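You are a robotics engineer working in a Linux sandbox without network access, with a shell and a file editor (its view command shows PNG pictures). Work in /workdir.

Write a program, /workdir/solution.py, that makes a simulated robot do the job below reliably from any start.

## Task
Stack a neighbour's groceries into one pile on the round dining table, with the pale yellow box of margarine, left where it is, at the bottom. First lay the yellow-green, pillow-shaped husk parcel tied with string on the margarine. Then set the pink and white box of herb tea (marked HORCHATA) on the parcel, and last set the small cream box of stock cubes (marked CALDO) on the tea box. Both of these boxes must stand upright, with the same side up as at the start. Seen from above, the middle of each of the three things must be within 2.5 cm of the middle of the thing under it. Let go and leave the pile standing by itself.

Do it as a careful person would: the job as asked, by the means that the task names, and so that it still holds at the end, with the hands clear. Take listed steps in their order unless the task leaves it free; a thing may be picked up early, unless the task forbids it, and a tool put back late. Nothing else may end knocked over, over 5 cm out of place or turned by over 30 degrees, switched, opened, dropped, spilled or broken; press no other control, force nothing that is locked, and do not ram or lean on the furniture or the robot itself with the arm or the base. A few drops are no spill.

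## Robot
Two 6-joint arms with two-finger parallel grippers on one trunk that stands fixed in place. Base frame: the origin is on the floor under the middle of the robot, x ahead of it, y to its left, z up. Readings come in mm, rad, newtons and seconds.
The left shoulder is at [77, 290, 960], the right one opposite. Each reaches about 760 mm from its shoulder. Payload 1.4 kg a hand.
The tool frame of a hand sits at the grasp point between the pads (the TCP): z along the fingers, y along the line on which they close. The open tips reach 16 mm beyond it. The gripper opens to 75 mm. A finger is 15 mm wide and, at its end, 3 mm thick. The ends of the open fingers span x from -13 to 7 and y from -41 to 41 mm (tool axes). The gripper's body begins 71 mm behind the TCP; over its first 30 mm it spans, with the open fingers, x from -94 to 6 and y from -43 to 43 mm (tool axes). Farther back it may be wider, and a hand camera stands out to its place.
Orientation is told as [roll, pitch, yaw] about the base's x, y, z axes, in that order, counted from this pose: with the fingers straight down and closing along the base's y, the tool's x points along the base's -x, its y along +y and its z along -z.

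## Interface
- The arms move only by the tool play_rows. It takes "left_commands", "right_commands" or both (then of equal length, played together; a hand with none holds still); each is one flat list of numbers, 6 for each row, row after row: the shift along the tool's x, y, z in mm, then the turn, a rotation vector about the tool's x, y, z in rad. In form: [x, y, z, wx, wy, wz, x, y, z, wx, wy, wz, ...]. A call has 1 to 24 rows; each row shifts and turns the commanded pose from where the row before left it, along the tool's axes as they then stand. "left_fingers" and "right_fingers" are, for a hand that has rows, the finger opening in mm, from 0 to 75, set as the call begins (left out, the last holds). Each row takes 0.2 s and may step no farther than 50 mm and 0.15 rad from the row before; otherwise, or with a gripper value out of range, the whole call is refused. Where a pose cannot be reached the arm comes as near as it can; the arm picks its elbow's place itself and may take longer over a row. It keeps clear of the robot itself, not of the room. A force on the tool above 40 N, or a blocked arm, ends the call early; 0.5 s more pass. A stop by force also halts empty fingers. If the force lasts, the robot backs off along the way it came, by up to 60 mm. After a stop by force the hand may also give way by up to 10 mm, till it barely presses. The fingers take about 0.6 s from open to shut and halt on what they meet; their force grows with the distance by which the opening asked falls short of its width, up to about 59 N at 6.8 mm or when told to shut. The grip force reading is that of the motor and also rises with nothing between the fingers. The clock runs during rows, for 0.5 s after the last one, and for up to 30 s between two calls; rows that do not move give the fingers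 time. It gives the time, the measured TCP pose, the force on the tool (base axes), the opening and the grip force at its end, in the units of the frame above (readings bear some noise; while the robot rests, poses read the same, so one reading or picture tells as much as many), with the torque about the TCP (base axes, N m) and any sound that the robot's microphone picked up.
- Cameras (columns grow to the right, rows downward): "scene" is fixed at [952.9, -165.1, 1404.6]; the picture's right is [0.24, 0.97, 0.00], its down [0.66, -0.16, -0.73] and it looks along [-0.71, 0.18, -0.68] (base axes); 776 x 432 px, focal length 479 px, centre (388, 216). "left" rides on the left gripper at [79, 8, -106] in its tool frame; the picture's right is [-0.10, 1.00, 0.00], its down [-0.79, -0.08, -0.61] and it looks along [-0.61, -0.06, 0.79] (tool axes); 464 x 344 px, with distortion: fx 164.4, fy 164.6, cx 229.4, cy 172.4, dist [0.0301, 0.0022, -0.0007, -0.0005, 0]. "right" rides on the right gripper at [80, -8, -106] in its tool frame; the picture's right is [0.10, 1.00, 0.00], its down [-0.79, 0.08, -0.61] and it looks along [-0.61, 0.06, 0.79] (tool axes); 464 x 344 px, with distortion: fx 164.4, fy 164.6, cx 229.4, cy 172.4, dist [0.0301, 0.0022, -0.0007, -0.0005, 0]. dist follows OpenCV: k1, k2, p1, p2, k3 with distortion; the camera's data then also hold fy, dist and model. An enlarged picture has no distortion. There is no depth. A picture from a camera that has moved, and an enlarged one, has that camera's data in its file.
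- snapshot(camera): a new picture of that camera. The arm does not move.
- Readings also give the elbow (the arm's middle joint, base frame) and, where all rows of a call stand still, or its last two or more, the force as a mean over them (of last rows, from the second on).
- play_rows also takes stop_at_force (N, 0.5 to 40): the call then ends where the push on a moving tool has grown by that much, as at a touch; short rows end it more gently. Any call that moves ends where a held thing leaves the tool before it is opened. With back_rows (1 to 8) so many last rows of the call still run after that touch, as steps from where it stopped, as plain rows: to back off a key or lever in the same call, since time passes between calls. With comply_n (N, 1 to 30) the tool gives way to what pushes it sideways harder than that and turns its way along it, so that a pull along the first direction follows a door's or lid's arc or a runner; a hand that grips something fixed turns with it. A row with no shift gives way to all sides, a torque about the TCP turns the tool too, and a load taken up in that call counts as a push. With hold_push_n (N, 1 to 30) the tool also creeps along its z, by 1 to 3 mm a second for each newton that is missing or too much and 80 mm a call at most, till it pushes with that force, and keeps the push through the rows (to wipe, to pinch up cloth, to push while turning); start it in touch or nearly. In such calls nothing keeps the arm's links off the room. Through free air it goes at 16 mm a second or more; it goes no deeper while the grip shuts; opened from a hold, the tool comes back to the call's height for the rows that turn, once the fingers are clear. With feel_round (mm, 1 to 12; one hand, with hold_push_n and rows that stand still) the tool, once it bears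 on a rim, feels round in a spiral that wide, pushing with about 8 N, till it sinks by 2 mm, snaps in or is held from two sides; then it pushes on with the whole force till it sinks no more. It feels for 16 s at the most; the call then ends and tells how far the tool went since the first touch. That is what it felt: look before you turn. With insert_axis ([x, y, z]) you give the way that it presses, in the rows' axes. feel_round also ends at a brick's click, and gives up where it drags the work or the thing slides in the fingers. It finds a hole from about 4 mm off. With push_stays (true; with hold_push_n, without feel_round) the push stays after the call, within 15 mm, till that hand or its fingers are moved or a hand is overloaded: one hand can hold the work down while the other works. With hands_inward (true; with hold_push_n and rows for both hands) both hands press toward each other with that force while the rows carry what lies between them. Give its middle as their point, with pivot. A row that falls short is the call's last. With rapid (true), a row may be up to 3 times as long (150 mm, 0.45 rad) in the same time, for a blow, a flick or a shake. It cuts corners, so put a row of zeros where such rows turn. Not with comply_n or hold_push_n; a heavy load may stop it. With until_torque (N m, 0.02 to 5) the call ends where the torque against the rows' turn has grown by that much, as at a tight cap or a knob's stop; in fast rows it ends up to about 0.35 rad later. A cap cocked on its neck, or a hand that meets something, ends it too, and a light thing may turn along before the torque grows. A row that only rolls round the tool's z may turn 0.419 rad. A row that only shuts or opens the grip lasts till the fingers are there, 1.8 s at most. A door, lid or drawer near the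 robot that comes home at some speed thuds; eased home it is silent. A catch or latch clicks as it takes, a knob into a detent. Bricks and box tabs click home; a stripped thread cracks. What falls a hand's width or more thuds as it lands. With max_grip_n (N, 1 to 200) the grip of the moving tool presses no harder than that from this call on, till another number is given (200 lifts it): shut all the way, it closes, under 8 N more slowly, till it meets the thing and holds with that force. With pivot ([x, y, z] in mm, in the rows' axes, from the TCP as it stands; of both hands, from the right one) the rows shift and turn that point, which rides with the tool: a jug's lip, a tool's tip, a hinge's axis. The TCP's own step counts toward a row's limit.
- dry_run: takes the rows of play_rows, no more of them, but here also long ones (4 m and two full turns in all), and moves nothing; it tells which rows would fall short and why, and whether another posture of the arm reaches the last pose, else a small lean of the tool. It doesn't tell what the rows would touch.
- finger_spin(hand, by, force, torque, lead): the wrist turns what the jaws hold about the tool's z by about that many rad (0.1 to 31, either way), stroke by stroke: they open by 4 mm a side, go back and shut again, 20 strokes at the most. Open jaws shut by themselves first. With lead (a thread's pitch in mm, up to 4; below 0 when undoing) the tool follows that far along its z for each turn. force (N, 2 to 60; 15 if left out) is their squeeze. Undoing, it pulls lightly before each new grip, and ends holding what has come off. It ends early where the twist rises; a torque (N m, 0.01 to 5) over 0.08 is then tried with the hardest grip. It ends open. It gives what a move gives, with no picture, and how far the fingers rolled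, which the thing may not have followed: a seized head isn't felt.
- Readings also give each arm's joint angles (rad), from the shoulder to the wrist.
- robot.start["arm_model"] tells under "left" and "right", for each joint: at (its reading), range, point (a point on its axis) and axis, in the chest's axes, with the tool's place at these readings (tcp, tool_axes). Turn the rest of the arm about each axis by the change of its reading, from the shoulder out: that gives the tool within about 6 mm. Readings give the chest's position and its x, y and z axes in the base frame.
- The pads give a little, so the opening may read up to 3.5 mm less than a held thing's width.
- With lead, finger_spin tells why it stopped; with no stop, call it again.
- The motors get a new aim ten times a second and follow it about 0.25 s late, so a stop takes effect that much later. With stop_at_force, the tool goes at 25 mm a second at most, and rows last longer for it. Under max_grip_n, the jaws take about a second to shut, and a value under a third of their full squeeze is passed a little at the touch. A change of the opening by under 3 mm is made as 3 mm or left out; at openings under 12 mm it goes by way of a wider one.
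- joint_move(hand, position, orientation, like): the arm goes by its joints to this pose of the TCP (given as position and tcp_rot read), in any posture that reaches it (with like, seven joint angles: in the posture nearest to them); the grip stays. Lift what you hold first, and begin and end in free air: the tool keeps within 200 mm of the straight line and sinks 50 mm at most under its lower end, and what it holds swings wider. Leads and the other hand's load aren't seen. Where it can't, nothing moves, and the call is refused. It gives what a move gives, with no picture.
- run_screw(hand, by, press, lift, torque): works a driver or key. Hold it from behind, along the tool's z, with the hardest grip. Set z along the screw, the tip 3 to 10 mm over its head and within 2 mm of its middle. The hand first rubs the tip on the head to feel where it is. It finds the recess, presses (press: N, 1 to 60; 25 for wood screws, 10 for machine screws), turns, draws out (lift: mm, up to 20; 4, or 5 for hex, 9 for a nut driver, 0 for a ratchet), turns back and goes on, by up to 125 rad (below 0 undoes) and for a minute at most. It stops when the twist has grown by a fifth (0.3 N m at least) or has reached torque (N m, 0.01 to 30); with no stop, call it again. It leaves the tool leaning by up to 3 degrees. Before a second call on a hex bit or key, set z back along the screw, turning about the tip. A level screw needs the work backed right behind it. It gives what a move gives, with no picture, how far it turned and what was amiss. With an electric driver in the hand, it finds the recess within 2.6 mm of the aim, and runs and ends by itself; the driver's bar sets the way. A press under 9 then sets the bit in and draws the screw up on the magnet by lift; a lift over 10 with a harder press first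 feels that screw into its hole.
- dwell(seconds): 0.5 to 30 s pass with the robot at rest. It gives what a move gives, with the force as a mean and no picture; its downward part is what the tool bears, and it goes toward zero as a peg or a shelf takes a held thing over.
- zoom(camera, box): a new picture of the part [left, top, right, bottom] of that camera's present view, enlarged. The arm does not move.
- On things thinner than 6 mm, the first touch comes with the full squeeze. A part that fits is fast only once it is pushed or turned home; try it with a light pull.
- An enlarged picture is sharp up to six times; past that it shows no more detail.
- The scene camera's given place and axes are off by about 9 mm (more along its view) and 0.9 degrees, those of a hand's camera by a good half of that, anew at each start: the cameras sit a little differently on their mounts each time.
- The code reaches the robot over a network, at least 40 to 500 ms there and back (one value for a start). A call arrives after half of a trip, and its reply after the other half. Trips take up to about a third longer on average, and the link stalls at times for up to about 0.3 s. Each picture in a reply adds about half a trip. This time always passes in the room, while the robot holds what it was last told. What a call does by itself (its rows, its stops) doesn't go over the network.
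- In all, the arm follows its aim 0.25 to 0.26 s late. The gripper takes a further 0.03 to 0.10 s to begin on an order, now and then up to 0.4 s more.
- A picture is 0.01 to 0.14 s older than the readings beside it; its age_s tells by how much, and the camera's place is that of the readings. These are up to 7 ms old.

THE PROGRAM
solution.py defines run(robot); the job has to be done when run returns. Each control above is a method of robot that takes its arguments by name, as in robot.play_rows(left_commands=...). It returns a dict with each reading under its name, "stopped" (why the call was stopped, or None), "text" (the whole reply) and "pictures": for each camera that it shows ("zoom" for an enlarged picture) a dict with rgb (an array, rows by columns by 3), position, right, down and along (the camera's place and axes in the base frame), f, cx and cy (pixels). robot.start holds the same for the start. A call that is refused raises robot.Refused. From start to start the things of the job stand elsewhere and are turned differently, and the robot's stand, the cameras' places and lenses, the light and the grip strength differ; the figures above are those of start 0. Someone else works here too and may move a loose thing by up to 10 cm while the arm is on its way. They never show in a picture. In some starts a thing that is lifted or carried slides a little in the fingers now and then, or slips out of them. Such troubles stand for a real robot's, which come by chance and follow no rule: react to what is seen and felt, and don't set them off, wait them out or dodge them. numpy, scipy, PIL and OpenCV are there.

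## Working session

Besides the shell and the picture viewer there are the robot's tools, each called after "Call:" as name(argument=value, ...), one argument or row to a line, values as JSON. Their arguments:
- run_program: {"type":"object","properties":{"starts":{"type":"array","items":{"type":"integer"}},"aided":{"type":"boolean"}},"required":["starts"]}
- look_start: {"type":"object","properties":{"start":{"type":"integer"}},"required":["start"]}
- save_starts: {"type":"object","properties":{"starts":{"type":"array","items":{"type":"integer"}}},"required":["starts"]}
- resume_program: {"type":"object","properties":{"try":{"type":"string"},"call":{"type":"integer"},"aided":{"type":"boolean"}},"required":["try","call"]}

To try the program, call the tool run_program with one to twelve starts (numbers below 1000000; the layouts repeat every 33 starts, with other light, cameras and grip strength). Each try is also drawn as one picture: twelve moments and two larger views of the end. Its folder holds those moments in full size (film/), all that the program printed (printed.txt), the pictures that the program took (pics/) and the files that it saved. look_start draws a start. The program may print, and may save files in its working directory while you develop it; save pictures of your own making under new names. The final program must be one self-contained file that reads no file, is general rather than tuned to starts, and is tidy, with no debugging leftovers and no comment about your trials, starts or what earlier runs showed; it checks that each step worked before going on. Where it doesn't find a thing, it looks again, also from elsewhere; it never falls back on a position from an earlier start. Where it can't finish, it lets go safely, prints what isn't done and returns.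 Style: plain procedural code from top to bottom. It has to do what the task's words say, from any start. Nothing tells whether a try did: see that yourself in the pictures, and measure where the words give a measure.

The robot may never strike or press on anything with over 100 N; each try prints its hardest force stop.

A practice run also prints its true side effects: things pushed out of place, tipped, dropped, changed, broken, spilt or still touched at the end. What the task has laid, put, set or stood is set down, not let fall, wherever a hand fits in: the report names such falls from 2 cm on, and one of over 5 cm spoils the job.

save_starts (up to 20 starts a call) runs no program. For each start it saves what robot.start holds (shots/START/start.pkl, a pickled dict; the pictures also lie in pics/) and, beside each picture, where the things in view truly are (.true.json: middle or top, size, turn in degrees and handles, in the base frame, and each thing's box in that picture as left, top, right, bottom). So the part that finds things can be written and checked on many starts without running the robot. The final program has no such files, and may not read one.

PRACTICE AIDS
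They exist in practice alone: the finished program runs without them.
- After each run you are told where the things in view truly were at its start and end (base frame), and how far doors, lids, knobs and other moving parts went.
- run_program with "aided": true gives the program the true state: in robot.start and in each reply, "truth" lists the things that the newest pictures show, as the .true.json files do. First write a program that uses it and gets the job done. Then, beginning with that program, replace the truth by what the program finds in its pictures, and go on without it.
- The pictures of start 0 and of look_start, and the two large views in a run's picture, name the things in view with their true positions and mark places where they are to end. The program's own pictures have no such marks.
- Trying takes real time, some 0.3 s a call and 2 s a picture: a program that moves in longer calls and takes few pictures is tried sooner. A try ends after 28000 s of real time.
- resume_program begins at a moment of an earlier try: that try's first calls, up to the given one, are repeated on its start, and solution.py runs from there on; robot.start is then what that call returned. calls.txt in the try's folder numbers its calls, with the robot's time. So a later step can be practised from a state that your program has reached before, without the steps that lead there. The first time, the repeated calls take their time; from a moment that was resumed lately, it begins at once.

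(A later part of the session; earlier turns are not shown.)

```bash
cd /workdir && cat src/a_head.py src/b_arm.py src/c_vision.py
```

```text
"""Stack the parcel, the tea box and the stock cubes on the margarine.

The things are found by fitting their outlines to the scene camera's pictures. Since the arms'
readings are off, every grip and every set-down is steered by the hand's own camera.
Poses are 4 x 4 matrices in the base frame; lengths are in mm, angles in degrees unless noted.
"""
import itertools

import cv2
import numpy as np
from scipy.optimize import least_squares
from scipy.sparse import coo_matrix
from scipy.sparse.csgraph import dijkstra
from scipy.spatial import ConvexHull
from scipy.spatial.transform import Rotation

TABLE_Z = 760.0
TABLE_RADIUS = 555.0
WORK_AREA = np.array([450.0, 0.0, TABLE_Z])
SIZE = {"margarine": (110.0, 60.0, 45.0), "parcel": (100.0, 55.0, 28.0),
        "tea": (120.0, 60.0, 70.0), "cubes": (70.0, 30.0, 50.0)}
ROUNDING = {"margarine": 0.0, "parcel": 11.0, "tea": 0.0, "cubes": 0.0}
# Yellowness and redness of the things (logarithms of colour ratios): usual values and their scatter.
TINT = {"margarine": ((0.19, 0.035), (0.04, 0.02)), "parcel": ((0.35, -0.005), (0.05, 0.018)),
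        "tea": ((-0.015, 0.11), (0.03, 0.03)), "cubes": ((0.11, 0.055), (0.04, 0.02))}
PILE = ("margarine", "parcel", "tea", "cubes")
HANDS = ("left", "right")
OPEN = 75.0
GRIP_FORCE = {"parcel": 5.0, "tea": 9.0, "cubes": 9.0}
GRIP_DEPTH = {"parcel": 12.0, "tea": 30.0, "cubes": 28.0}
TRAVEL_GAP = 50.0
WELL_CENTRED = 18.0
MOST_MOVES = 14
HOPELESS = 70.0
# How far the left and the right arm are swung outward while the cameras look for the things.
LOOKOUTS = ((40, 45), (-25, 45), (40, -25))
# The share of an outline that a picture has to bear out.
GOOD_FIT, FAIR_FIT, NO_FIT = 0.5, 0.3, 0.15
# How far a thing may be from where it is thought to be.
SURE, UNSURE = 1.5, 5.0
# How far (shift, twist) a hand may be from where it is thought to be, for each round of a fit.
WIDE, NEAR, FINE = ((14, 2.5), (5, 1.5), (2, 0.7)), ((4, 1.0),), ((2, 0.5),)
UP = np.array([0.0, 0.0, 1.0])
FINGERS_DOWN = np.diag([-1.0, 1.0, -1.0])


# ---------------------------------------------------------------- poses and solids

def frame(R=np.eye(3), p=(0.0, 0.0, 0.0)):
    """A pose, or a stack of poses, from rotations and positions."""
    R, p = np.asarray(R, float), np.asarray(p, float)
    T = np.zeros(np.broadcast_shapes(R.shape[:-2], p.shape[:-1]) + (4, 4))
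    T[..., :3, :3], T[..., :3, 3], T[..., 3, 3] = R, p, 1.0
    return T


def turn(axes, degrees):
    return Rotation.from_euler(axes, degrees, degrees=True).as_matrix()


def nudge(step):
    """The pose for a shift and a rotation vector in degrees, six numbers in all."""
    step = np.asarray(step, float)
    return frame(Rotation.from_rotvec(step[..., 3:], degrees=True).as_matrix(), step[..., :3])


def step_of(T):
    return np.r_[T[:3, 3], Rotation.from_matrix(T[:3, :3]).as_rotvec(degrees=True)]


def inv(T):
    return np.linalg.inv(T)


def raised(T, height):
    return frame(p=np.multiply.outer(height, UP)) @ T


def distance(a, b):
    return np.linalg.norm((a - b)[:3, 3])


def shortfall(value, wanted):
    """A cost that is zero with enough to spare, one with nothing to spare and grows beyond."""
    return np.maximum(0, 1 - value / wanted) ** 2


def rotate(T, vectors):
    return vectors @ np.swapaxes(T[..., :3, :3], -1, -2)


def place(T, points):
    return rotate(T, points) + T[..., None, :3, 3]


def unit(vectors):
    return vectors / (np.linalg.norm(vectors, axis=-1, keepdims=True) + 1e-9)


def corners(size):
    return np.array(list(itertools.product((-0.5, 0.5), repeat=3))) * size


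def top_of(name, pose):
    return pose[2, 3] + np.abs(pose[2, :3]) @ SIZE[name] / 2


def foot_of(name, pose):
    return 2 * pose[2, 3] - top_of(name, pose)


def box_distance(points, T, size):
    """Signed distance of points from a box."""
    out = np.abs((points - T[:3, 3]) @ T[:3, :3]) - np.array(size) / 2
    return np.linalg.norm(np.maximum(out, 0), axis=-1) + np.minimum(out.max(-1), 0)


def hidden(eye, points, solids):
    """Which points lie behind one of the convex solids, each given by its vertices."""
    result = np.zeros(points.shape[:-1], bool)
    for vertices in solids:
        planes = np.unique(ConvexHull(vertices).equations.round(5), axis=0)
        outside = planes[:, :3] @ eye + planes[:, 3]
        slope = (points - eye) @ planes[:, :3].T
        crossing = -outside / np.where(slope == 0, 1e-9, slope)
        enter = np.where(slope < 0, crossing, 0).max(-1)
        leave = np.where(slope < 0, 1, crossing).min(-1)
        result |= np.maximum(enter, 0) < np.minimum(leave, 1)
    return result


# ---------------------------------------------------------------- the arm and the hand

# The edge of an open finger as its camera sees it, from the inner base round the tip (tool axes).
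FINGER_EDGE = np.array([[-41.2, 37.5, -36.2], [-16.6, 37.5, 0.8], [-4.1, 37.5, 14.2], [6.4, 37.3, 13.5],
                        [7.4, 39.6, 13.0], [8.2, 43.8, -15.0], [8.5, 51.2, -33.1], [9.7, 58.2, -53.5]])
STAND = frame(p=(45.0, 0.0, 815.0)), (200.0, 870.0, 70.0)


def read_pose(reply, hand):
    return frame(turn("xyz", np.degrees(reply[hand + "_tcp_rot"])) @ FINGERS_DOWN, reply[hand + "_position"])


def arm_geometry(start, hand):
    """Link lengths and angle limits of an arm, from the robot's own model."""
    model = start["arm_model"][hand]
    point, axis = np.array(model["point"]) + start["chest position"], np.array(model["axis"])
    tool = frame(np.array(model["tool_axes"]).T, np.add(model["tcp"], start["chest position"]))
    wrist = point[6] + axis[6] * ((point[5] - point[6]) @ axis[6])
    arm = {"base": np.r_[point[0, :2], point[1, 2]], "offset": np.linalg.norm((point[1] - point[0])[:2]),
           "upper": np.linalg.norm(point[3] - point[1]), "fore": np.linalg.norm(point[4] - point[3]),
           "neck": np.linalg.norm(wrist - point[4]), "wrist": place(inv(tool), wrist[None])}
    angles = posture(arm, tool)[0]
    side = np.array([-np.sin(angles[0]), np.cos(angles[0]), 0])
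    joints = [0, 1, 3, 4, 5, 6]
    sense = np.sign((axis[joints] * [UP, side, side, side, np.cross(tool[:3, 2], side), tool[:3, 2]]).sum(1))
    travel = np.array(model["range"])[joints] - np.array(model["at"])[joints, None]
    arm["limits"] = np.sort(angles[:, None] + sense[:, None] * travel, axis=1)
    return arm


def posture(arm, tool):
    """Joint angles (rad), the reach to spare, and shoulder, elbow, neck and wrist for tool poses."""
    wrist = place(tool, arm["wrist"])[..., 0, :]
    offset, fingers = wrist - arm["base"], tool[..., :3, 2]
    swing = np.arctan2(offset[..., 1], offset[..., 0])
    out = np.stack([np.cos(swing), np.sin(swing), 0 * swing], -1)

    def direction(from_vertical):
        return out * np.sin(from_vertical)[..., None] + UP * np.cos(from_vertical)[..., None]

    lean = np.arcsin(np.clip((fingers * np.cross(UP, out)).sum(-1), -1, 1))
    pitch = np.arctan2((fingers * out).sum(-1), fingers[..., 2]) % (2 * np.pi)
    shoulder, neck = arm["base"] + arm["offset"] * out, wrist - arm["neck"] * direction(pitch)
    span, upper, fore = np.linalg.norm(neck - shoulder, axis=-1), arm["upper"], arm["fore"]
    bend = np.arccos(np.clip((span ** 2 - upper ** 2 - fore ** 2) / (2 * upper * fore), -1, 1))
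    rise = (np.arctan2(((neck - shoulder) * out).sum(-1), (neck - shoulder)[..., 2])
            - np.arctan2(fore * np.sin(bend), upper + fore * np.cos(bend)))
    hinge = direction(pitch + np.pi / 2)
    roll = np.arctan2(-(tool[..., :3, 1] * hinge).sum(-1), (tool[..., :3, 0] * hinge).sum(-1))
    return (np.stack([swing, rise, bend, pitch - rise - bend, lean, roll], -1), upper + fore - span,
            np.stack([shoulder, shoulder + upper * direction(rise), neck, wrist], -2))


def reach_margin(arm, tool):
    """How far tool poses are from the arm's limits, in mm; negative when out of reach."""
    angles, spare, _ = posture(arm, tool)
    room = np.minimum(angles - arm["limits"][:, 0], arm["limits"][:, 1] - angles).min(-1)
    return np.minimum(spare, 150 * room)


def hand_solids(tool, opening):
    """The two fingers and the gripper's body as convex solids."""
    finger = np.array([[-7, -1, 16], [9, -1, 16], [-7, 5, 16], [9, 5, 16], [-22, -1, 0],
                       [-70, -1, -65], [11, -1, -65], [-70, 26, -65], [11, 26, -65]]) + [0, opening / 2, 0]
    body = corners((108, 2 * max(46, opening / 2 + 26), 150)) + [-42, 0, -135]
    return [place(tool, part) for part in (finger, finger * [1, -1, 1], body)]


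def arm_solids(arm, tool, opening):
    joints = posture(arm, tool)[2]
    ball = unit(np.array([v for v in itertools.product((-1, 0, 1), repeat=3) if any(v)]))
    links = [np.r_[a + radius * ball, b + radius * ball] for a, b, radius in zip(joints, joints[1:], (45, 48, 62))]
    return links + hand_solids(tool, opening) + [place(tool, corners((120, 36, 44)) + [48, 0, -120])]


def hand_balls(opening):
    """The hand as balls (x, y, z, radius) in the tool's frame; the fingers' ones have no radius."""
    balls = [(x, side * (opening / 2 + 3 + 0.27 * back), 16 - back, 0)
             for back in (0, 10, 22, 36, 50, 64, 78) for side in (-1, 1)
             for x in np.linspace(-13 - 0.9 * back, 7, 2 + back // 25)]
    half = max(45, opening / 2 + 24) - 12
    balls += [(x, y, -76, 12) for x in np.linspace(-82, -4, 5) for y in np.linspace(-half, half, 6)]
    balls += [(-44, 0, -120, 36), (-44, 0, -150, 40), (-44, 0, -180, 50), (87, 0, -116, 22)]
    return np.array(balls + [(x, 0, -122, 9) for x in (10, 30, 50, 70)], float)


def surface(name):
    """Points spread over a thing's lower half."""
    return np.array(list(itertools.product(np.linspace(-0.5, 0.5, 7), np.linspace(-0.5, 0.5, 4), (-0.5, 0)))) * SIZE[name]


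def load_balls(name, grip):
    return np.c_[place(grip, surface(name)), np.zeros(len(surface(name)))]


def clearance(tool, balls, things):
    """The least distance of the balls, at tool poses, from the things, the table and the robot's stand.

    Things that stand on others get a wider berth; the fingers may come down to the table.
    """
    points = place(tool, balls[:, :3])
    room = np.minimum(points[..., 2] - TABLE_Z + 20 * (balls[:, 3] == 0), box_distance(points, *STAND))
    for name, pose in things.items():
        berth = ROUNDING[name] + 8 * (foot_of(name, pose) > TABLE_Z + 20)
        room = np.minimum(room, box_distance(points, pose, np.array(SIZE[name]) - 2 * ROUNDING[name]) - berth)
    return (room - balls[:, 3]).min(-1)

# ---------------------------------------------------------------- pictures

def make_view(picture, pose=None):
    """A picture with its camera's pose and its edge directions at three degrees of blur."""
    if pose is None:
        pose = frame(np.column_stack([picture[a] for a in ("right", "down", "along")]), picture["position"])
    rgb = cv2.GaussianBlur(np.asarray(picture["rgb"], np.float32), (0, 0), 0.8)
    logs = np.log(rgb + 25)
    gx, gy = (cv2.Sobel(logs, cv2.CV_32F, *order, scale=1 / 8) for order in ((1, 0), (0, 1)))
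    xx, yy, xy = (gx * gx).mean(2), (gy * gy).mean(2), (gx * gy).mean(2)
    field = np.dstack([xx - yy, 2 * xy]) / (xx + yy + 0.018 ** 2)[..., None]
    return {"pose": pose, "rgb": rgb, "lens": picture.get("dist"),
            "focal": np.array([picture["f"], picture.get("fy", picture["f"])]),
            "centre": np.array([picture["cx"], picture["cy"]]) - 0.5,
            "cast": np.median(np.log((rgb + 8) / (rgb[..., 1:2] + 8)), axis=(0, 1)),
            "glare": cv2.erode(rgb.min(2), np.ones((3, 3))) > 240,
            "fields": [cv2.GaussianBlur(field, (0, 0), blur) for blur in (0.6, 1.5, 3.0)]}


def pixels(view, points):
    """Picture coordinates of points given in the camera's frame; far outside if behind it."""
    ahead = points[..., 2] > 0.3 * np.hypot(points[..., 0], points[..., 1]) + 1
    x, y = (np.where(ahead, points[..., i] / np.maximum(points[..., 2], 1), 9) for i in (0, 1))
    if view["lens"] is not None:
        k1, k2, p1, p2, k3 = view["lens"]
        r2 = x * x + y * y
        gain = 1 + r2 * (k1 + r2 * (k2 + r2 * k3))
        x, y = (x * gain + 2 * p1 * x * y + p2 * (r2 + 2 * x * x),
                y * gain + 2 * p2 * x * y + p1 * (r2 + 2 * y * y))
    return np.stack([x, y], -1) * view["focal"] + view["centre"]


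def in_picture(view, spots, border=3):
    rows, columns = view["rgb"].shape[:2]
    return ((spots > border) & (spots < np.array([columns, rows]) - 1 - border)).all(-1)


def sample(image, spots):
    rows, columns = image.shape[:2]
    at = np.clip(np.rint(spots), 0, [columns - 1, rows - 1]).astype(int)
    return image[at[..., 1], at[..., 0]]


def edge_match(view, points, tangents, blur):
    """How well the picture shows an edge of the right direction at each point (camera's frame)."""
    spots = pixels(view, points)
    along = unit(pixels(view, points + tangents) - spots)
    field = sample(view["fields"][blur], spots)
    match = field[..., 0] * (along[..., 1] ** 2 - along[..., 0] ** 2) - 2 * field[..., 1] * along.prod(-1)
    return np.where(in_picture(view, spots), match, 0)


def nearest_edges(view, points, tangents, reach):
    """For each point: the strongest edge nearby, its normal and how clear it is."""
    spots = pixels(view, points)
    along = unit(pixels(view, points + tangents) - spots)
    normal = along[:, ::-1] * [1, -1]
    offsets = np.arange(-reach - 1, reach + 1.1, 0.5)
    profile = 0
    for side in (-1.5, 0, 1.5):
        grid = ((spots + side * along)[:, None] + offsets[:, None] * normal[:, None]).astype(np.float32)
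        profile = profile + cv2.remap(view["rgb"], grid, None, cv2.INTER_LINEAR,
                                      borderMode=cv2.BORDER_REPLICATE) / 3
    change = np.linalg.norm(profile[:, 2:] - profile[:, :-2], axis=2) / np.sqrt(3)
    peak = (change[:, 1:-1] >= change[:, :-2]) & (change[:, 1:-1] > change[:, 2:])
    clear = change[:, 1:-1] / (change[:, 1:-1] + 1.5 + 0.04 * profile[:, 2:-2].mean(2))
    merit = peak * clear ** 2 * np.exp(-0.5 * (offsets[2:-2] / reach) ** 2)
    index, best = np.arange(len(spots)), merit.argmax(1)
    before, top, after = (change[index, best + k] for k in range(3))
    shift = offsets[2:-2][best] + np.clip(0.25 * (after - before) / (2 * top - before - after + 1e-6), -0.3, 0.3)
    return spots + shift[:, None] * normal, normal, merit[index, best] * in_picture(view, spots)


# ---------------------------------------------------------------- outlines and their fit

def outline(name, eye, spacing):
    """Points and tangents along a thing's edges, and which of them face an eye in its frame."""
    radius = ROUNDING[name]
    half = np.array(SIZE[name]) / 2 - radius
    points, tangents, first, second = [], [], [], []
    for axis, a, b in itertools.product(range(3), (-1, 1), (-1, 1)):
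        along, one, other = np.roll(np.eye(3), -axis, 0) * [[1], [a], [b]]
        count = max(1, int(round(2 * half[axis] / spacing)))
        for share in (np.arange(count) + 0.5) / count * 2 - 1:
            points.append((share * along + one + other) * half)
            tangents.append(along)
            first.append(one)
            second.append(other)
    points, tangents, first, second = map(np.array, (points, tangents, first, second))
    sight = eye[..., None, :] - points
    faces = [(sight * normal).sum(-1) > radius for normal in (first, second)]
    if radius == 0:
        return np.broadcast_to(points, sight.shape), tangents, faces[0] | faces[1]
    outward = unit(np.cross(tangents, sight))
    outward *= np.sign((outward * (first + second)).sum(-1, keepdims=True))
    return points + radius * outward, tangents, faces[0] ^ faces[1]


def corner_arcs(name, eye):
    """Points and tangents, a millimetre apart, where an eye sees the rim of a thing's rounded corners."""
    radius = ROUNDING[name]
    centres = corners(np.array(SIZE[name]) - 2 * radius)[:, None]
    sight, angles = unit(eye - centres), np.arange(0, 2 * np.pi, 1 / radius)[:, None]
    across = unit(np.cross(sight, UP))
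    outward = np.cos(angles) * across + np.sin(angles) * np.cross(sight, across)
    on_corner = (outward * centres > 0).all(-1)
    return (centres + radius * outward)[on_corner], np.cross(sight, outward)[on_corner]


def solid(name, pose):
    return place(pose, corners(np.array(SIZE[name]) - 0.4 * ROUNDING[name] + 1.5))


def visible_outline(view, name, pose, solids):
    """The part of a thing's outline that a view can show, evenly spread in it, and its share of the whole."""
    eye, seen = view["pose"][:3, 3], inv(view["pose"]) @ pose
    points, tangents, facing = outline(name, inv(seen)[:3, 3], 1.0)
    points, tangents = points[facing], tangents[facing]
    if ROUNDING[name]:
        points, tangents = map(np.concatenate, zip((points, tangents), corner_arcs(name, inv(seen)[:3, 3])))
    spots = pixels(view, place(seen, points))
    lengths = np.linalg.norm(pixels(view, place(seen, points + tangents)) - spots, axis=1)
    shown = in_picture(view, spots) & ~hidden(eye, place(pose, points), solids)
    keep = shown & (np.diff(np.cumsum(lengths) // 3, prepend=0) > 0)
    return points[keep], tangents[keep], shown.mean() if keep.sum() >= 12 else 0.0


def search_shift(view, points, tangents, pivot, spread, effort):
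    """The few best distinct steps about a pivot that bring an outline onto the picture's edges."""
    rng = np.random.default_rng(0)
    chosen = rng.permutation(len(points))[:140]
    points, tangents = place(inv(pivot), points[chosen]), rotate(inv(pivot), tangents[chosen])
    to_camera, spread = inv(view["pose"]) @ pivot, np.array(spread, float)

    def merit(draws, blur):
        T = (to_camera @ nudge(draws * spread)).astype(np.float32)
        match = edge_match(view, place(T, points.astype(np.float32)), rotate(T, tangents.astype(np.float32)), blur)
        return match.mean(1) - 0.004 / (1 + blur) * (draws ** 2).sum(1)

    def image_of(draws):
        return pixels(view, place(to_camera @ nudge(draws * spread), points[:30]))

    draws = rng.normal(size=(effort, 6)) * rng.uniform(0.3, 1.3, (effort, 1))
    draws = draws[np.argsort(-merit(draws, 2))[:400]]
    images, seeds = image_of(draws), []
    for i in range(len(draws)):
        if len(seeds) < 2 + effort // 600 and all(np.abs(images[i] - images[j]).mean() > 3 for j in seeds):
            seeds.append(i)
    draws = draws[seeds]
    pixels_per_unit = np.abs(image_of(np.eye(6) * 0.1) - image_of(np.zeros((1, 6)))).mean((1, 2)) * 10
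    for blur, stride in ((2, 2.5), (2, 1.8), (1, 1.4), (1, 1.0), (1, 0.7), (0, 0.5), (0, 0.35)):
        width = np.minimum(stride / (pixels_per_unit + 1e-6), 0.25 * stride)
        trials = draws[:, None] + rng.normal(size=(len(draws), 100, 6)) * width * (np.arange(100) > 0)[:, None]
        merits = merit(trials.reshape(-1, 6), blur).reshape(len(draws), -1)
        draws = trials[np.arange(len(draws)), merits.argmax(1)]
    return draws[np.argsort(-merits.max(1))[:1 + effort // 2000]] * spread


def refine(view, bodies, pivot, spread, start):
    """Fit bodies (pose, points, tangents, slack) to the edges, by a common step and one each."""
    sigma = np.concatenate([spread] + [body[3] for body in bodies]).astype(float)
    free = sigma > 0
    to_camera, from_pivot = inv(view["pose"]), inv(pivot)

    def poses_for(x):
        steps = np.zeros(len(sigma))
        steps[free] = x * sigma[free]
        moves = nudge(steps.reshape(-1, 6))
        return pivot @ moves[0] @ from_pivot, [body[0] @ move for body, move in zip(bodies, moves[1:])]

    def in_camera(x, part=1):
        common, poses = poses_for(x)
        carry = place if part == 1 else rotate
        return np.concatenate([carry(to_camera @ common @ pose, body[part]) for body, pose in zip(bodies, poses)])

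    x = np.r_[start, np.zeros(6 * len(bodies))][free] / sigma[free]
    for reach in (4.0, 3.0, 2.0, 1.5):
        spots, normals, weights = nearest_edges(view, in_camera(x), in_camera(x, 2), reach)

        def misfit(x):
            gaps = ((pixels(view, in_camera(x)) - spots) * normals).sum(1) / (0.3 * reach)
            return np.r_[0.15 * reach * np.sign(gaps) * np.sqrt(weights * np.log1p(gaps ** 2)), x]

        x = least_squares(misfit, x, max_nfev=6).x
    match = edge_match(view, in_camera(x), in_camera(x, 2), 0)
    match[sample(view["glare"], pixels(view, in_camera(x)))] = 0.45
    parts = np.split(match, np.cumsum([len(body[1]) for body in bodies])[:-1])
    common, poses = poses_for(x)
    return {"common": common, "poses": poses, "support": [part.mean() for part in parts],
            "merit": match.mean() - 0.002 * x @ x}


def align(view, bodies, pivot, spread, effort=6000):
    """Search widely, refine the best guesses and return the best fit."""
    points = np.concatenate([place(body[0], body[1]) for body in bodies])
    tangents = np.concatenate([rotate(body[0], body[2]) for body in bodies])
    starts = search_shift(view, points, tangents, pivot, spread, effort)
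    return max((refine(view, bodies, pivot, spread, start) for start in starts), key=lambda fit: fit["merit"])
```

```bash
cd /workdir && cat src/d_find.py src/e_move.py
```

```text
# ---------------------------------------------------------------- finding things anywhere in a picture

def colour_misfit(view, name, pose, solids):
    """How far the yellowness and redness of the faces shown of a thing are from its own; 0 to 1."""
    eye, size = view["pose"][:3, 3], np.array(SIZE[name])
    inside = np.array(list(itertools.product(np.linspace(-0.4, 0.4, 9), repeat=2)))
    points = []
    for axis, side in itertools.product(range(3), (-1, 1)):
        face = place(pose, np.roll(np.c_[np.full(len(inside), side / 2), inside], axis, 1) * size)
        if unit(eye - face.mean(0)) @ pose[:3, axis] * side > 0.2:
            points.append(face)
    points = np.concatenate(points)
    spots = pixels(view, place(inv(view["pose"]), points))
    colours = sample(view["rgb"], spots[in_picture(view, spots) & ~hidden(eye, points, solids)])
    colours = colours[colours.max(1) < 250]
    if len(colours) < 10:
        return 0.1
    red, green, blue = (np.log(colours + 8) - view["cast"]).mean(0)
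    usual, scatter = TINT[name]
    deviation = np.linalg.norm((np.array([green - blue, red - green]) - usual) / scatter)
    return min(1.0, 0.12 * max(0.0, deviation - 1.7))


def brighter_than(view, share):
    brightness = cv2.dilate(view["rgb"].max(2), np.ones((3, 3)))
    return brightness > share * np.percentile(brightness, 99.5)


def guesses(view, name, rest, spots, solids, count):
    """The likeliest poses of a thing that lies turned by rest with its foot on one of the spots."""
    eye, to_camera = view["pose"][:3, 3], inv(view["pose"])
    size, bright = np.abs(rest) @ SIZE[name], brighter_than(view, 0.5)
    tops = spots + size[2] * UP
    shown = pixels(view, place(to_camera, tops))
    tops = tops[sample(bright, shown) & in_picture(view, shown)]
    tops = tops[~hidden(eye, tops, solids)]
    if len(tops) == 0:
        return []
    blur = 1 if view["focal"][0] < 0.9 * np.linalg.norm(tops.mean(0) - eye) else 2
    face = np.array(list(itertools.product((-0.3, 0.3), (-0.25, 0.25), (0,)))) * size
    poses, merits = [], []
    for yaw in np.arange(0, 180, 7.5):
        R = turn("z", yaw)
        filled = sample(bright, pixels(view, place(to_camera, tops[:, None] + face @ R.T))).mean(1)
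        T = frame(R @ rest, tops[filled > 0.7] - size[2] / 2 * UP)
        seen = (to_camera @ T).astype(np.float32)
        points, tangents, facing = outline(name, inv(seen)[:, :3, 3], 18.0)
        used = facing.any(0)
        match = edge_match(view, place(seen, points[:, used]), rotate(seen, tangents[used]), blur)
        poses.append(T)
        merits.append((match * facing[:, used]).sum(1) / facing.sum(1))
    poses, merits, best = np.concatenate(poses), np.concatenate(merits), []
    while len(best) < count and (merits > 0.1).any():
        best.append(poses[merits.argmax()])
        merits[np.linalg.norm(poses[:, :2, 3] - best[-1][:2, 3], axis=1) < 15] = 0
    return best


def grid(middle, reach, step):
    """Level points within reach of a middle."""
    offsets = np.stack(np.meshgrid(*2 * [np.arange(-reach, reach + 1, step)], 0.0), -1).reshape(-1, 3)
    return middle + offsets[np.linalg.norm(offsets, axis=1) <= reach]


def search(view, name, things, solids, rests):
    """The best match for a thing on the table or on top of another thing: (likeness, pose)."""
    solids = solids + [solid(other, pose) for other, pose in things.items()]
    floors = [(grid(WORK_AREA, 520, 4), 10)]
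    floors += [(grid([*pose[:2, 3], top_of(other, pose)], 48, 4), 2) for other, pose in things.items()]
    best = 0.0, None
    for rest, (spots, count) in itertools.product(rests, floors):
        for other, pose in things.items():
            spots = spots[box_distance(spots + 14 * UP, pose, SIZE[other]) > 12]
        for pose in guesses(view, name, rest, spots, solids, count):
            points, tangents, share = visible_outline(view, name, pose, solids)
            if share < 0.3 or colour_misfit(view, name, pose, solids) > 0.5:
                continue
            fit = align(view, [(pose, points, tangents, np.zeros(6))], frame(p=pose[:3, 3]), [3, 3, 0, 0, 0, 3], 300)
            pose = fit["common"] @ pose
            likeness = fit["support"][0] - colour_misfit(view, name, pose, solids) - 0.15 * (1 - share)
            inside = place(pose, 0.8 * surface(name))
            if likeness > best[0] and all(box_distance(inside, things[o], SIZE[o]).min() > 0 for o in things):
                best = likeness, pose
    return best


def covered_by(view, solids):
    """The pixels that convex solids cover, with a margin."""
    mask = np.zeros(view["rgb"].shape[:2], np.uint8)
    for vertices in solids:
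        spots = pixels(view, place(inv(view["pose"]), vertices))
        cv2.fillConvexPoly(mask, cv2.convexHull(spots.astype(np.int32)), 1)
    return cv2.dilate(mask, np.ones((11, 11))) > 0


def find_table(view, things, covered):
    """The middle and the radius of the round table's top, from its rim."""
    known, to_camera = np.array([pose[:3, 3] for pose in things.values()]), inv(view["pose"])
    spokes, best = turn("z", np.arange(0, 360, 2.0)[:, None]), []
    for radius in TABLE_RADIUS + np.arange(-24, 25, 8):
        middles = grid([*known.mean(0)[:2], TABLE_Z], radius, 8)
        middles = middles[(np.linalg.norm(middles[:, None] - known, axis=2) < radius - 10).all(1)]
        rims = place(to_camera, middles[:, None] + radius * spokes[:, :, 0])
        spots = pixels(view, rims)
        shown = in_picture(view, spots) & ~sample(covered, spots)
        merits = ((edge_match(view, rims, rotate(to_camera, spokes[:, :, 1]), 2) - 0.12) * shown).sum(1)
        best.append((merits.max(), middles[merits.argmax()], radius))
    return max(best, key=lambda fit: fit[0])[1:]


# ---------------------------------------------------------------- moving

class Setback(Exception):
    """A step did not go as planned."""


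def take_readings(job, reply):
    for hand, arm in job["arms"].items():
        arm.update(read=read_pose(reply, hand), opening=reply[hand + "_gripper_width"], borne=reply[hand + "_ft_force"][2])


def tool_pose(arm):
    """Where the tool truly is: its reading, corrected by what its camera saw last."""
    return frame(arm["twist"] @ arm["read"][:3, :3], arm["read"][:3, 3] + arm["shift"])


def as_read(arm, tool):
    return frame(arm["twist"].T @ tool[..., :3, :3], tool[..., :3, 3] - arm["shift"])


def play(job, arm, rows, **options):
    try:
        reply = job["robot"].play_rows(**{arm["hand"] + "_commands": np.ravel(rows).tolist()}, **options)
    except job["robot"].Refused as refusal:
        raise Setback(f"a move was refused: {refusal}")
    take_readings(job, reply)
    if arm["holds"] and arm["opening"] < SIZE[arm["holds"]][1] - 10:
        name, arm["holds"] = arm["holds"], None
        raise Setback(f"the {name} slipped out of the fingers")
    if reply["stopped"]:
        raise Setback(f"the {arm['hand']} arm was stopped: {reply['stopped']}")


def set_fingers(job, arm, opening, **options):
    play(job, arm, np.zeros((3, 6)), **{arm["hand"] + "_fingers": float(opening)}, **options)


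def follow(job, arm, waypoints, stride):
    """Move through poses by at most stride mm a row, starting and ending gently; stop if the arm strays."""
    path = [arm["read"]] + [as_read(arm, pose) for pose in waypoints]
    legs = [step_of(inv(a) @ b) for a, b in zip(path, path[1:])]
    marks = np.cumsum([0] + [max(np.linalg.norm(leg[:3]), 5 * np.linalg.norm(leg[3:]), 1e-3) for leg in legs])
    count = int(marks[-1] / stride) + 3
    ramp = np.minimum(np.minimum(np.arange(1, count + 1), np.arange(count, 0, -1)), 3)
    poses = [path[0]]
    for mark in np.cumsum(ramp) / ramp.sum() * marks[-1]:
        i = min(np.searchsorted(marks, mark), len(legs)) - 1
        poses.append(path[i] @ nudge(legs[i] * (mark - marks[i]) / (marks[i + 1] - marks[i])))
    rows = np.array([step_of(inv(a) @ b) for a, b in zip(poses, poses[1:])]) * np.repeat([1, np.pi / 180], 3)
    for part in np.array_split(np.arange(count), count // 23 + 1):
        play(job, arm, np.r_[rows[part], np.zeros((1, 6))])
        if distance(arm["read"], poses[part[-1] + 1]) > 18:
            return


def settle(job, arm, goal, tolerance, tries=4):
    """Go straight to a pose and correct what the soft joints leave over; returns the distance left."""
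    for _ in range(tries):
        left = step_of(inv(tool_pose(arm)) @ goal)
        if np.linalg.norm(left[:3]) < tolerance and np.linalg.norm(left[3:]) < tolerance:
            break
        follow(job, arm, [goal], 12)
    return distance(goal, tool_pose(arm))


def swing_terms(arm, tool):
    """A tool pose as its swing about the arm's base, its radius, height, and yaw, pitch and roll."""
    x, y = tool[:2, 3] - arm["base"][:2]
    swing = np.degrees(np.arctan2(y, x))
    attitude = Rotation.from_matrix(turn("z", -swing) @ tool[:3, :3] @ FINGERS_DOWN)
    return np.array([swing, np.hypot(x, y), tool[2, 3], *attitude.as_euler("ZYX", degrees=True)])


def swept_poses(arm, start, goal, detours):
    """Poses on a swing from start to goal; a detour is (share of the way, lift, pull inward, tilt outward)."""
    first, last = swing_terms(arm, start), swing_terms(arm, goal)
    terms = first + detours[:, :1] * (last - first)
    swings = turn("z", terms[:, :1])
    positions = (arm["base"] * [1, 1, 0] + swings[:, :, 0] * (terms[:, 1:2] - detours[:, 2:3])
                 + UP * (terms[:, 2:3] + detours[:, 1:2]))
    return frame(swings @ turn("y", -detours[:, 3:]) @ turn("ZYX", terms[:, 3:]) @ FINGERS_DOWN, positions)


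def route(arm, goal, things):
    """A short way to a pose, or to just above it, within reach and clear of everything: poses, room at each."""
    start, balls = tool_pose(arm), hand_balls(arm["opening"])
    if arm["holds"]:
        balls = np.r_[balls, load_balls(arm["holds"], arm["grip"])]
    way = np.abs(swing_terms(arm, goal) - swing_terms(arm, start)) / [3.5, 30, 30, 12, 12, 12]
    axes = np.linspace(0, 1, int(way.max()) + 2), np.arange(0, 230, 15), np.arange(-30, 91, 30), np.arange(0, 37, 12)
    detours = np.stack(np.meshgrid(*axes, indexing="ij"), -1)
    nodes, detours = np.arange(detours[..., 0].size).reshape(detours.shape[:-1]), detours.reshape(-1, 4)
    poses = swept_poses(arm, start, goal, detours)
    room, margin = clearance(poses, balls, things), reach_margin(arm, as_read(arm, poses))
    risk = 100 * shortfall(room, TRAVEL_GAP) ** 2 + 100 * shortfall(margin, 25) ** 2
    marks = np.c_[poses[:, :3, 3], 100 * poses[:, :3, 2], 60 * poses[:, :3, 1]]
    sides = ((slice(None), slice(None)), (slice(1, None), slice(-1)), (slice(-1), slice(1, None)))
    a, b = np.hstack([[nodes[part].ravel() for part in zip(*step)] for step in itertools.product(sides, repeat=4)])
    weights = (np.linalg.norm(marks[a] - marks[b], axis=1) + 0.1) * (1 + (risk[a] + risk[b]) / 2)
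    costs, before = dijkstra(coo_matrix((weights, (a, b))), indices=nodes[0, 0, 1, 0], return_predecessors=True)
    ends = nodes[-1, :, 1, 0]
    path = [ends[(axes[1] + 10 * risk[ends]).argmin()]]
    while before[path[0]] >= 0:
        path.insert(0, before[path[0]])
    if room[path].min() < min(room[path[0]], 8) - 5 or margin[path].min() < min(margin[path[0]], 0) - 5:
        raise Setback(f"the {arm['hand']} arm has no clear way")
    detours = detours[path]
    detours[1:-1] = (detours[:-2] + 2 * detours[1:-1] + detours[2:]) / 4
    return swept_poses(arm, start, goal, detours), room[path]


def travel(job, arm, goal):
    """Take the hand and its load to a pose, or as near above it as is safe; it first gets clear."""
    for _ in range(3):
        poses, room = route(arm, goal, job["things"])
        clear = (room > 0.6 * TRAVEL_GAP).argmax()
        if 0 < clear < len(poses) - 1:
            follow(job, arm, poses[1:clear + 1], 12)
            if settle(job, arm, poses[clear], 10, 2) > 20:
                continue
        follow(job, arm, poses[min(clear + 1, len(poses) - 1):], 22 if arm["holds"] else 30)
        if distance(tool_pose(arm), poses[-1]) < 30:
            settle(job, arm, poses[-1], 8, 3)
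            return
    raise Setback(f"the {arm['hand']} arm did not get where it should")


def park(job, arm, swing):
    """Hold a hand high and near its shoulder, swung outward by so many degrees."""
    R = turn("z", swing if arm["hand"] == "left" else -swing)
    goal = frame(R @ turn("y", -12) @ FINGERS_DOWN, arm["base"] + R @ [250, 0, 40])
    if np.abs(goal - tool_pose(arm)).max() > 30:
        travel(job, arm, goal)
```

```bash
cd /workdir && cat src/f_sight.py src/g_survey.py
```

```text
# ---------------------------------------------------------------- the hand cameras

def hand_view(job, arm):
    """A new picture of a hand's camera; it also tells the tool's present reading."""
    view = make_view(job["robot"].snapshot(camera=arm["hand"])["pictures"][arm["hand"]])
    arm["read"] = view["pose"] @ inv(arm["nominal"])
    view["pose"] = tool_pose(arm) @ arm["mount"]
    return view


def calibrate_mount(arm, view):
    """Find how a camera sits on its hand from where it sees the open fingers."""
    points, tangents = [], []
    for a, b in zip(FINGER_EDGE, FINGER_EDGE[1:]):
        count = max(2, int(np.linalg.norm(b - a) / 2))
        points += [a + (i + 0.5) / count * (b - a) for i in range(count)]
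        tangents += [unit(b - a)] * count
    fingers = [np.r_[part, np.multiply(part, [1, -1, 1])] for part in (points, tangents)]
    fit = align(dict(view, pose=arm["nominal"]), [(np.eye(4), *fingers, np.zeros(6))], arm["nominal"],
                [4, 4, 5, 0.35, 0.35, 0.35])
    arm["mount"] = inv(fit["common"]) @ arm["nominal"]


def hand_and_load(arm, tool):
    load = [solid(arm["holds"], tool @ arm["grip"])] if arm["holds"] else []
    return hand_solids(tool, arm["opening"]) + load


def bodies_in(view, job, solids, least_share):
    """The known things that a view shows enough of, with how far each may be from its pose."""
    things, bodies = job["things"], {}
    for name, pose in things.items():
        others = [solid(other, things[other]) for other in things if other != name]
        points, tangents, share = visible_outline(view, name, pose, solids + others)
        if share > least_share:
            upright = np.abs(pose[2, :3])
            bodies[name] = pose, points, tangents, job["doubt"][name] * np.r_[1 - upright, 0.6 * upright].round(2)
    return bodies


def locate_hand(job, arm, view, spreads):
    """Where a hand must be for its camera to see the things as it does, and each one's fit and pose."""
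    tool = tool_pose(arm)
    for shift, twist in spreads:
        view["pose"] = tool @ arm["mount"]
        bodies = bodies_in(view, job, hand_and_load(arm, tool), 0.15)
        if not bodies:
            return tool, {}, {}
        fit = align(view, list(bodies.values()), frame(p=tool[:3, 3]), [shift] * 3 + [twist] * 3, 3000 + 600 * shift)
        tool = inv(fit["common"]) @ tool
    return tool, dict(zip(bodies, fit["support"])), dict(zip(bodies, fit["poses"]))


def locate_load(arm, view):
    """Find how the held thing lies in the fingers now; it may have slid down or swung between them."""
    view, fingers = dict(view, pose=arm["mount"]), hand_solids(np.eye(4), arm["opening"])
    results = [(FAIR_FIT, arm["grip"])]
    for slide, swing in ((0, 2), (0, 6), (8, 5), (16, 5), (24, 5)):
        grip, support = frame(p=-slide * tool_pose(arm)[2, :3]) @ arm["grip"], 0.0
        for spread in ([2.5, 0.7, 2.5, 0.7, swing, 0.7], [1, 0.5, 1, 0.5, 1, 0.5]):
            points, tangents, share = visible_outline(view, arm["holds"], grip, fingers)
            if share > 0:
                fit = align(view, [(grip, points, tangents, np.zeros(6))], np.eye(4), spread, 1500)
                grip, support = fit["common"] @ grip, fit["support"][0]
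        change = np.linalg.norm(step_of(grip @ inv(arm["grip"])))
        results.append((support - 0.01 * min(change, 8) - 0.002 * change, grip))
    support, arm["grip"] = max(results, key=lambda result: result[0])
    return support


def look(job, arm, spreads, name, least):
    """Correct a hand's reading by its camera; False if the named thing should show but fits too poorly.

    A poor fit is checked with a second picture.
    """
    for _ in range(2):
        view = hand_view(job, arm)
        if arm["holds"]:
            locate_load(arm, view)
        tool, fits, poses = locate_hand(job, arm, view, spreads)
        as_expected = fits.get(name, 1.0) > least
        if as_expected and max(fits.values(), default=0) > max(least, FAIR_FIT):
            arm["twist"], arm["shift"] = tool[:3, :3] @ arm["read"][:3, :3].T, (tool - arm["read"])[:3, 3]
            for other in fits:
                if fits[other] > GOOD_FIT:
                    job["things"][other], job["doubt"][other] = poses[other], SURE
            break
    return as_expected


# ---------------------------------------------------------------- the scene camera

def scene_view(job, around=None):
    """A new picture of the scene camera, enlarged round the given points if there are any."""
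    robot, picture = job["robot"], None
    if around is not None:
        spots = pixels(job["scene"], place(inv(job["scene"]["pose"]), around))
        rows, columns = job["scene"]["rgb"].shape[:2]
        box = np.clip(np.r_[spots.min(0), spots.max(0)], 0, [columns, rows, columns, rows]).astype(int)
        if (box[2:] - box[:2]).min() > 30:
            picture = robot.zoom(camera="scene", box=box.tolist())["pictures"]["zoom"]
    view = make_view(picture or robot.snapshot(camera="scene")["pictures"]["scene"])
    view["pose"] = job["scene_error"] @ view["pose"]
    view["cast"] = job["scene"]["cast"]
    return view


def both_arms(job):
    return [part for arm in job["arms"].values() for part in arm_solids(arm, tool_pose(arm), arm["opening"])]


def carried_by(things, name):
    """The things that rest on a thing."""
    return [other for other, pose in things.items()
            if abs(foot_of(other, pose) - top_of(name, things[name])) < 8
            and box_distance(pose[:3, 3] * [1, 1, 0] + things[name][2, 3] * UP, things[name], SIZE[name]) < 10]


def confirm(job, view, spread):
    """Fit the known things to a scene picture, and forget those that are plainly not there."""
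    things, doubt, solids = job["things"], job["doubt"], both_arms(job)
    for name, (pose, points, tangents, _) in bodies_in(view, job, solids, 0.3).items():
        if doubt[name] > SURE:
            fit = align(view, [(pose, points, tangents, np.zeros(6))], frame(p=pose[:3, 3]),
                        doubt[name] * np.array([1, 1, 0, 0, 0, 0.6]), 2000)
            things[name] = fit["common"] @ pose
    for _ in range(2):
        bodies = bodies_in(view, job, solids, 0.3)
        if not bodies:
            return
        fit = refine(view, list(bodies.values()), view["pose"], spread, np.zeros(6))
        view["pose"] = inv(fit["common"]) @ view["pose"]
        job["scene_error"] = inv(fit["common"]) @ job["scene_error"]
        things.update(zip(bodies, fit["poses"]))
    for name, support in sorted(zip(bodies, fit["support"]), key=lambda item: -things[item[0]][2, 3]):
        if support > GOOD_FIT or carried_by(things, name):
            doubt[name] = min(doubt[name], SURE)
        else:
            del things[name]


def find_missing(job, view, solids, least_likeness):
    """Search a picture for the things whose place isn't known."""
    things = job["things"]
    for name in ("parcel", "margarine", "tea", "cubes"):
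        if name not in things:
            likeness, pose = search(view, name, things, solids, [np.eye(3)])
            if likeness > least_likeness:
                things[name], job["doubt"][name] = pose, UNSURE


def scan_scene(job):
    """Check, and where needed find, the things in the scene camera's pictures."""
    things = job["things"]

    def close_up(margin):
        if not things:
            return scene_view(job)
        return scene_view(job, np.concatenate([place(things[name], corners(np.add(SIZE[name], [margin, margin, 20])))
                                               for name in things]))

    steady, unknown = [1, 1, 1, 0.1, 0.1, 0.1], [9, 9, 14, 0.6, 0.6, 0.6]
    if things:
        confirm(job, close_up(50), steady)
    for margin, least_likeness in ((None, 0.66), (260, 0.55), (None, 0.55)):
        if len(things) < len(PILE):
            view, known = close_up(margin) if margin else scene_view(job), len(things)
            find_missing(job, view, both_arms(job), least_likeness)
            if len(things) > known:
                confirm(job, close_up(50), steady if job["scene_set"] else unknown)
    job["scene_set"] |= len(things) > 2


def survey(job):
    """Look, from one lookout after the other, until every thing's place is known for sure."""
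    def in_doubt():
        return [name for name in PILE if name not in job["things"] or job["doubt"][name] > SURE]

    for swings in LOOKOUTS:
        for swing, hand in sorted(zip(swings, HANDS), reverse=True):
            park(job, job["arms"][hand], swing)
        scan_scene(job)
        for swing, arm in zip(swings, job["arms"].values()):
            if swing < 0 and in_doubt():
                look(job, arm, WIDE, None, GOOD_FIT)
                find_missing(job, hand_view(job, arm), hand_and_load(arm, tool_pose(arm)), 0.55)
        if not in_doubt():
            return


def free_spots(job):
    """Points on bare parts of the table, well inside its rim and apart from the things."""
    view, things = scene_view(job), job["things"]
    covered = covered_by(view, both_arms(job))
    middle, radius = find_table(view, things, covered)
    spots = grid(middle, radius - 85, 15)
    around = pixels(view, place(inv(view["pose"]), spots[:, None] + grid(np.zeros(3), 75, 15)))
    usable = (in_picture(view, around) & ~sample(covered | brighter_than(view, 0.55), around)).mean(1) > 0.95
    for name, pose in things.items():
        usable &= box_distance(spots, pose, SIZE[name]) > 85
    spots, chosen = spots[usable], []
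    while len(spots) and len(chosen) < 10:
        chosen.append(spots[np.linalg.norm(spots - WORK_AREA + [80, 0, 0], axis=1).argmin()])
        spots = spots[np.linalg.norm(spots - chosen[-1], axis=1) > 55]
    return chosen
```

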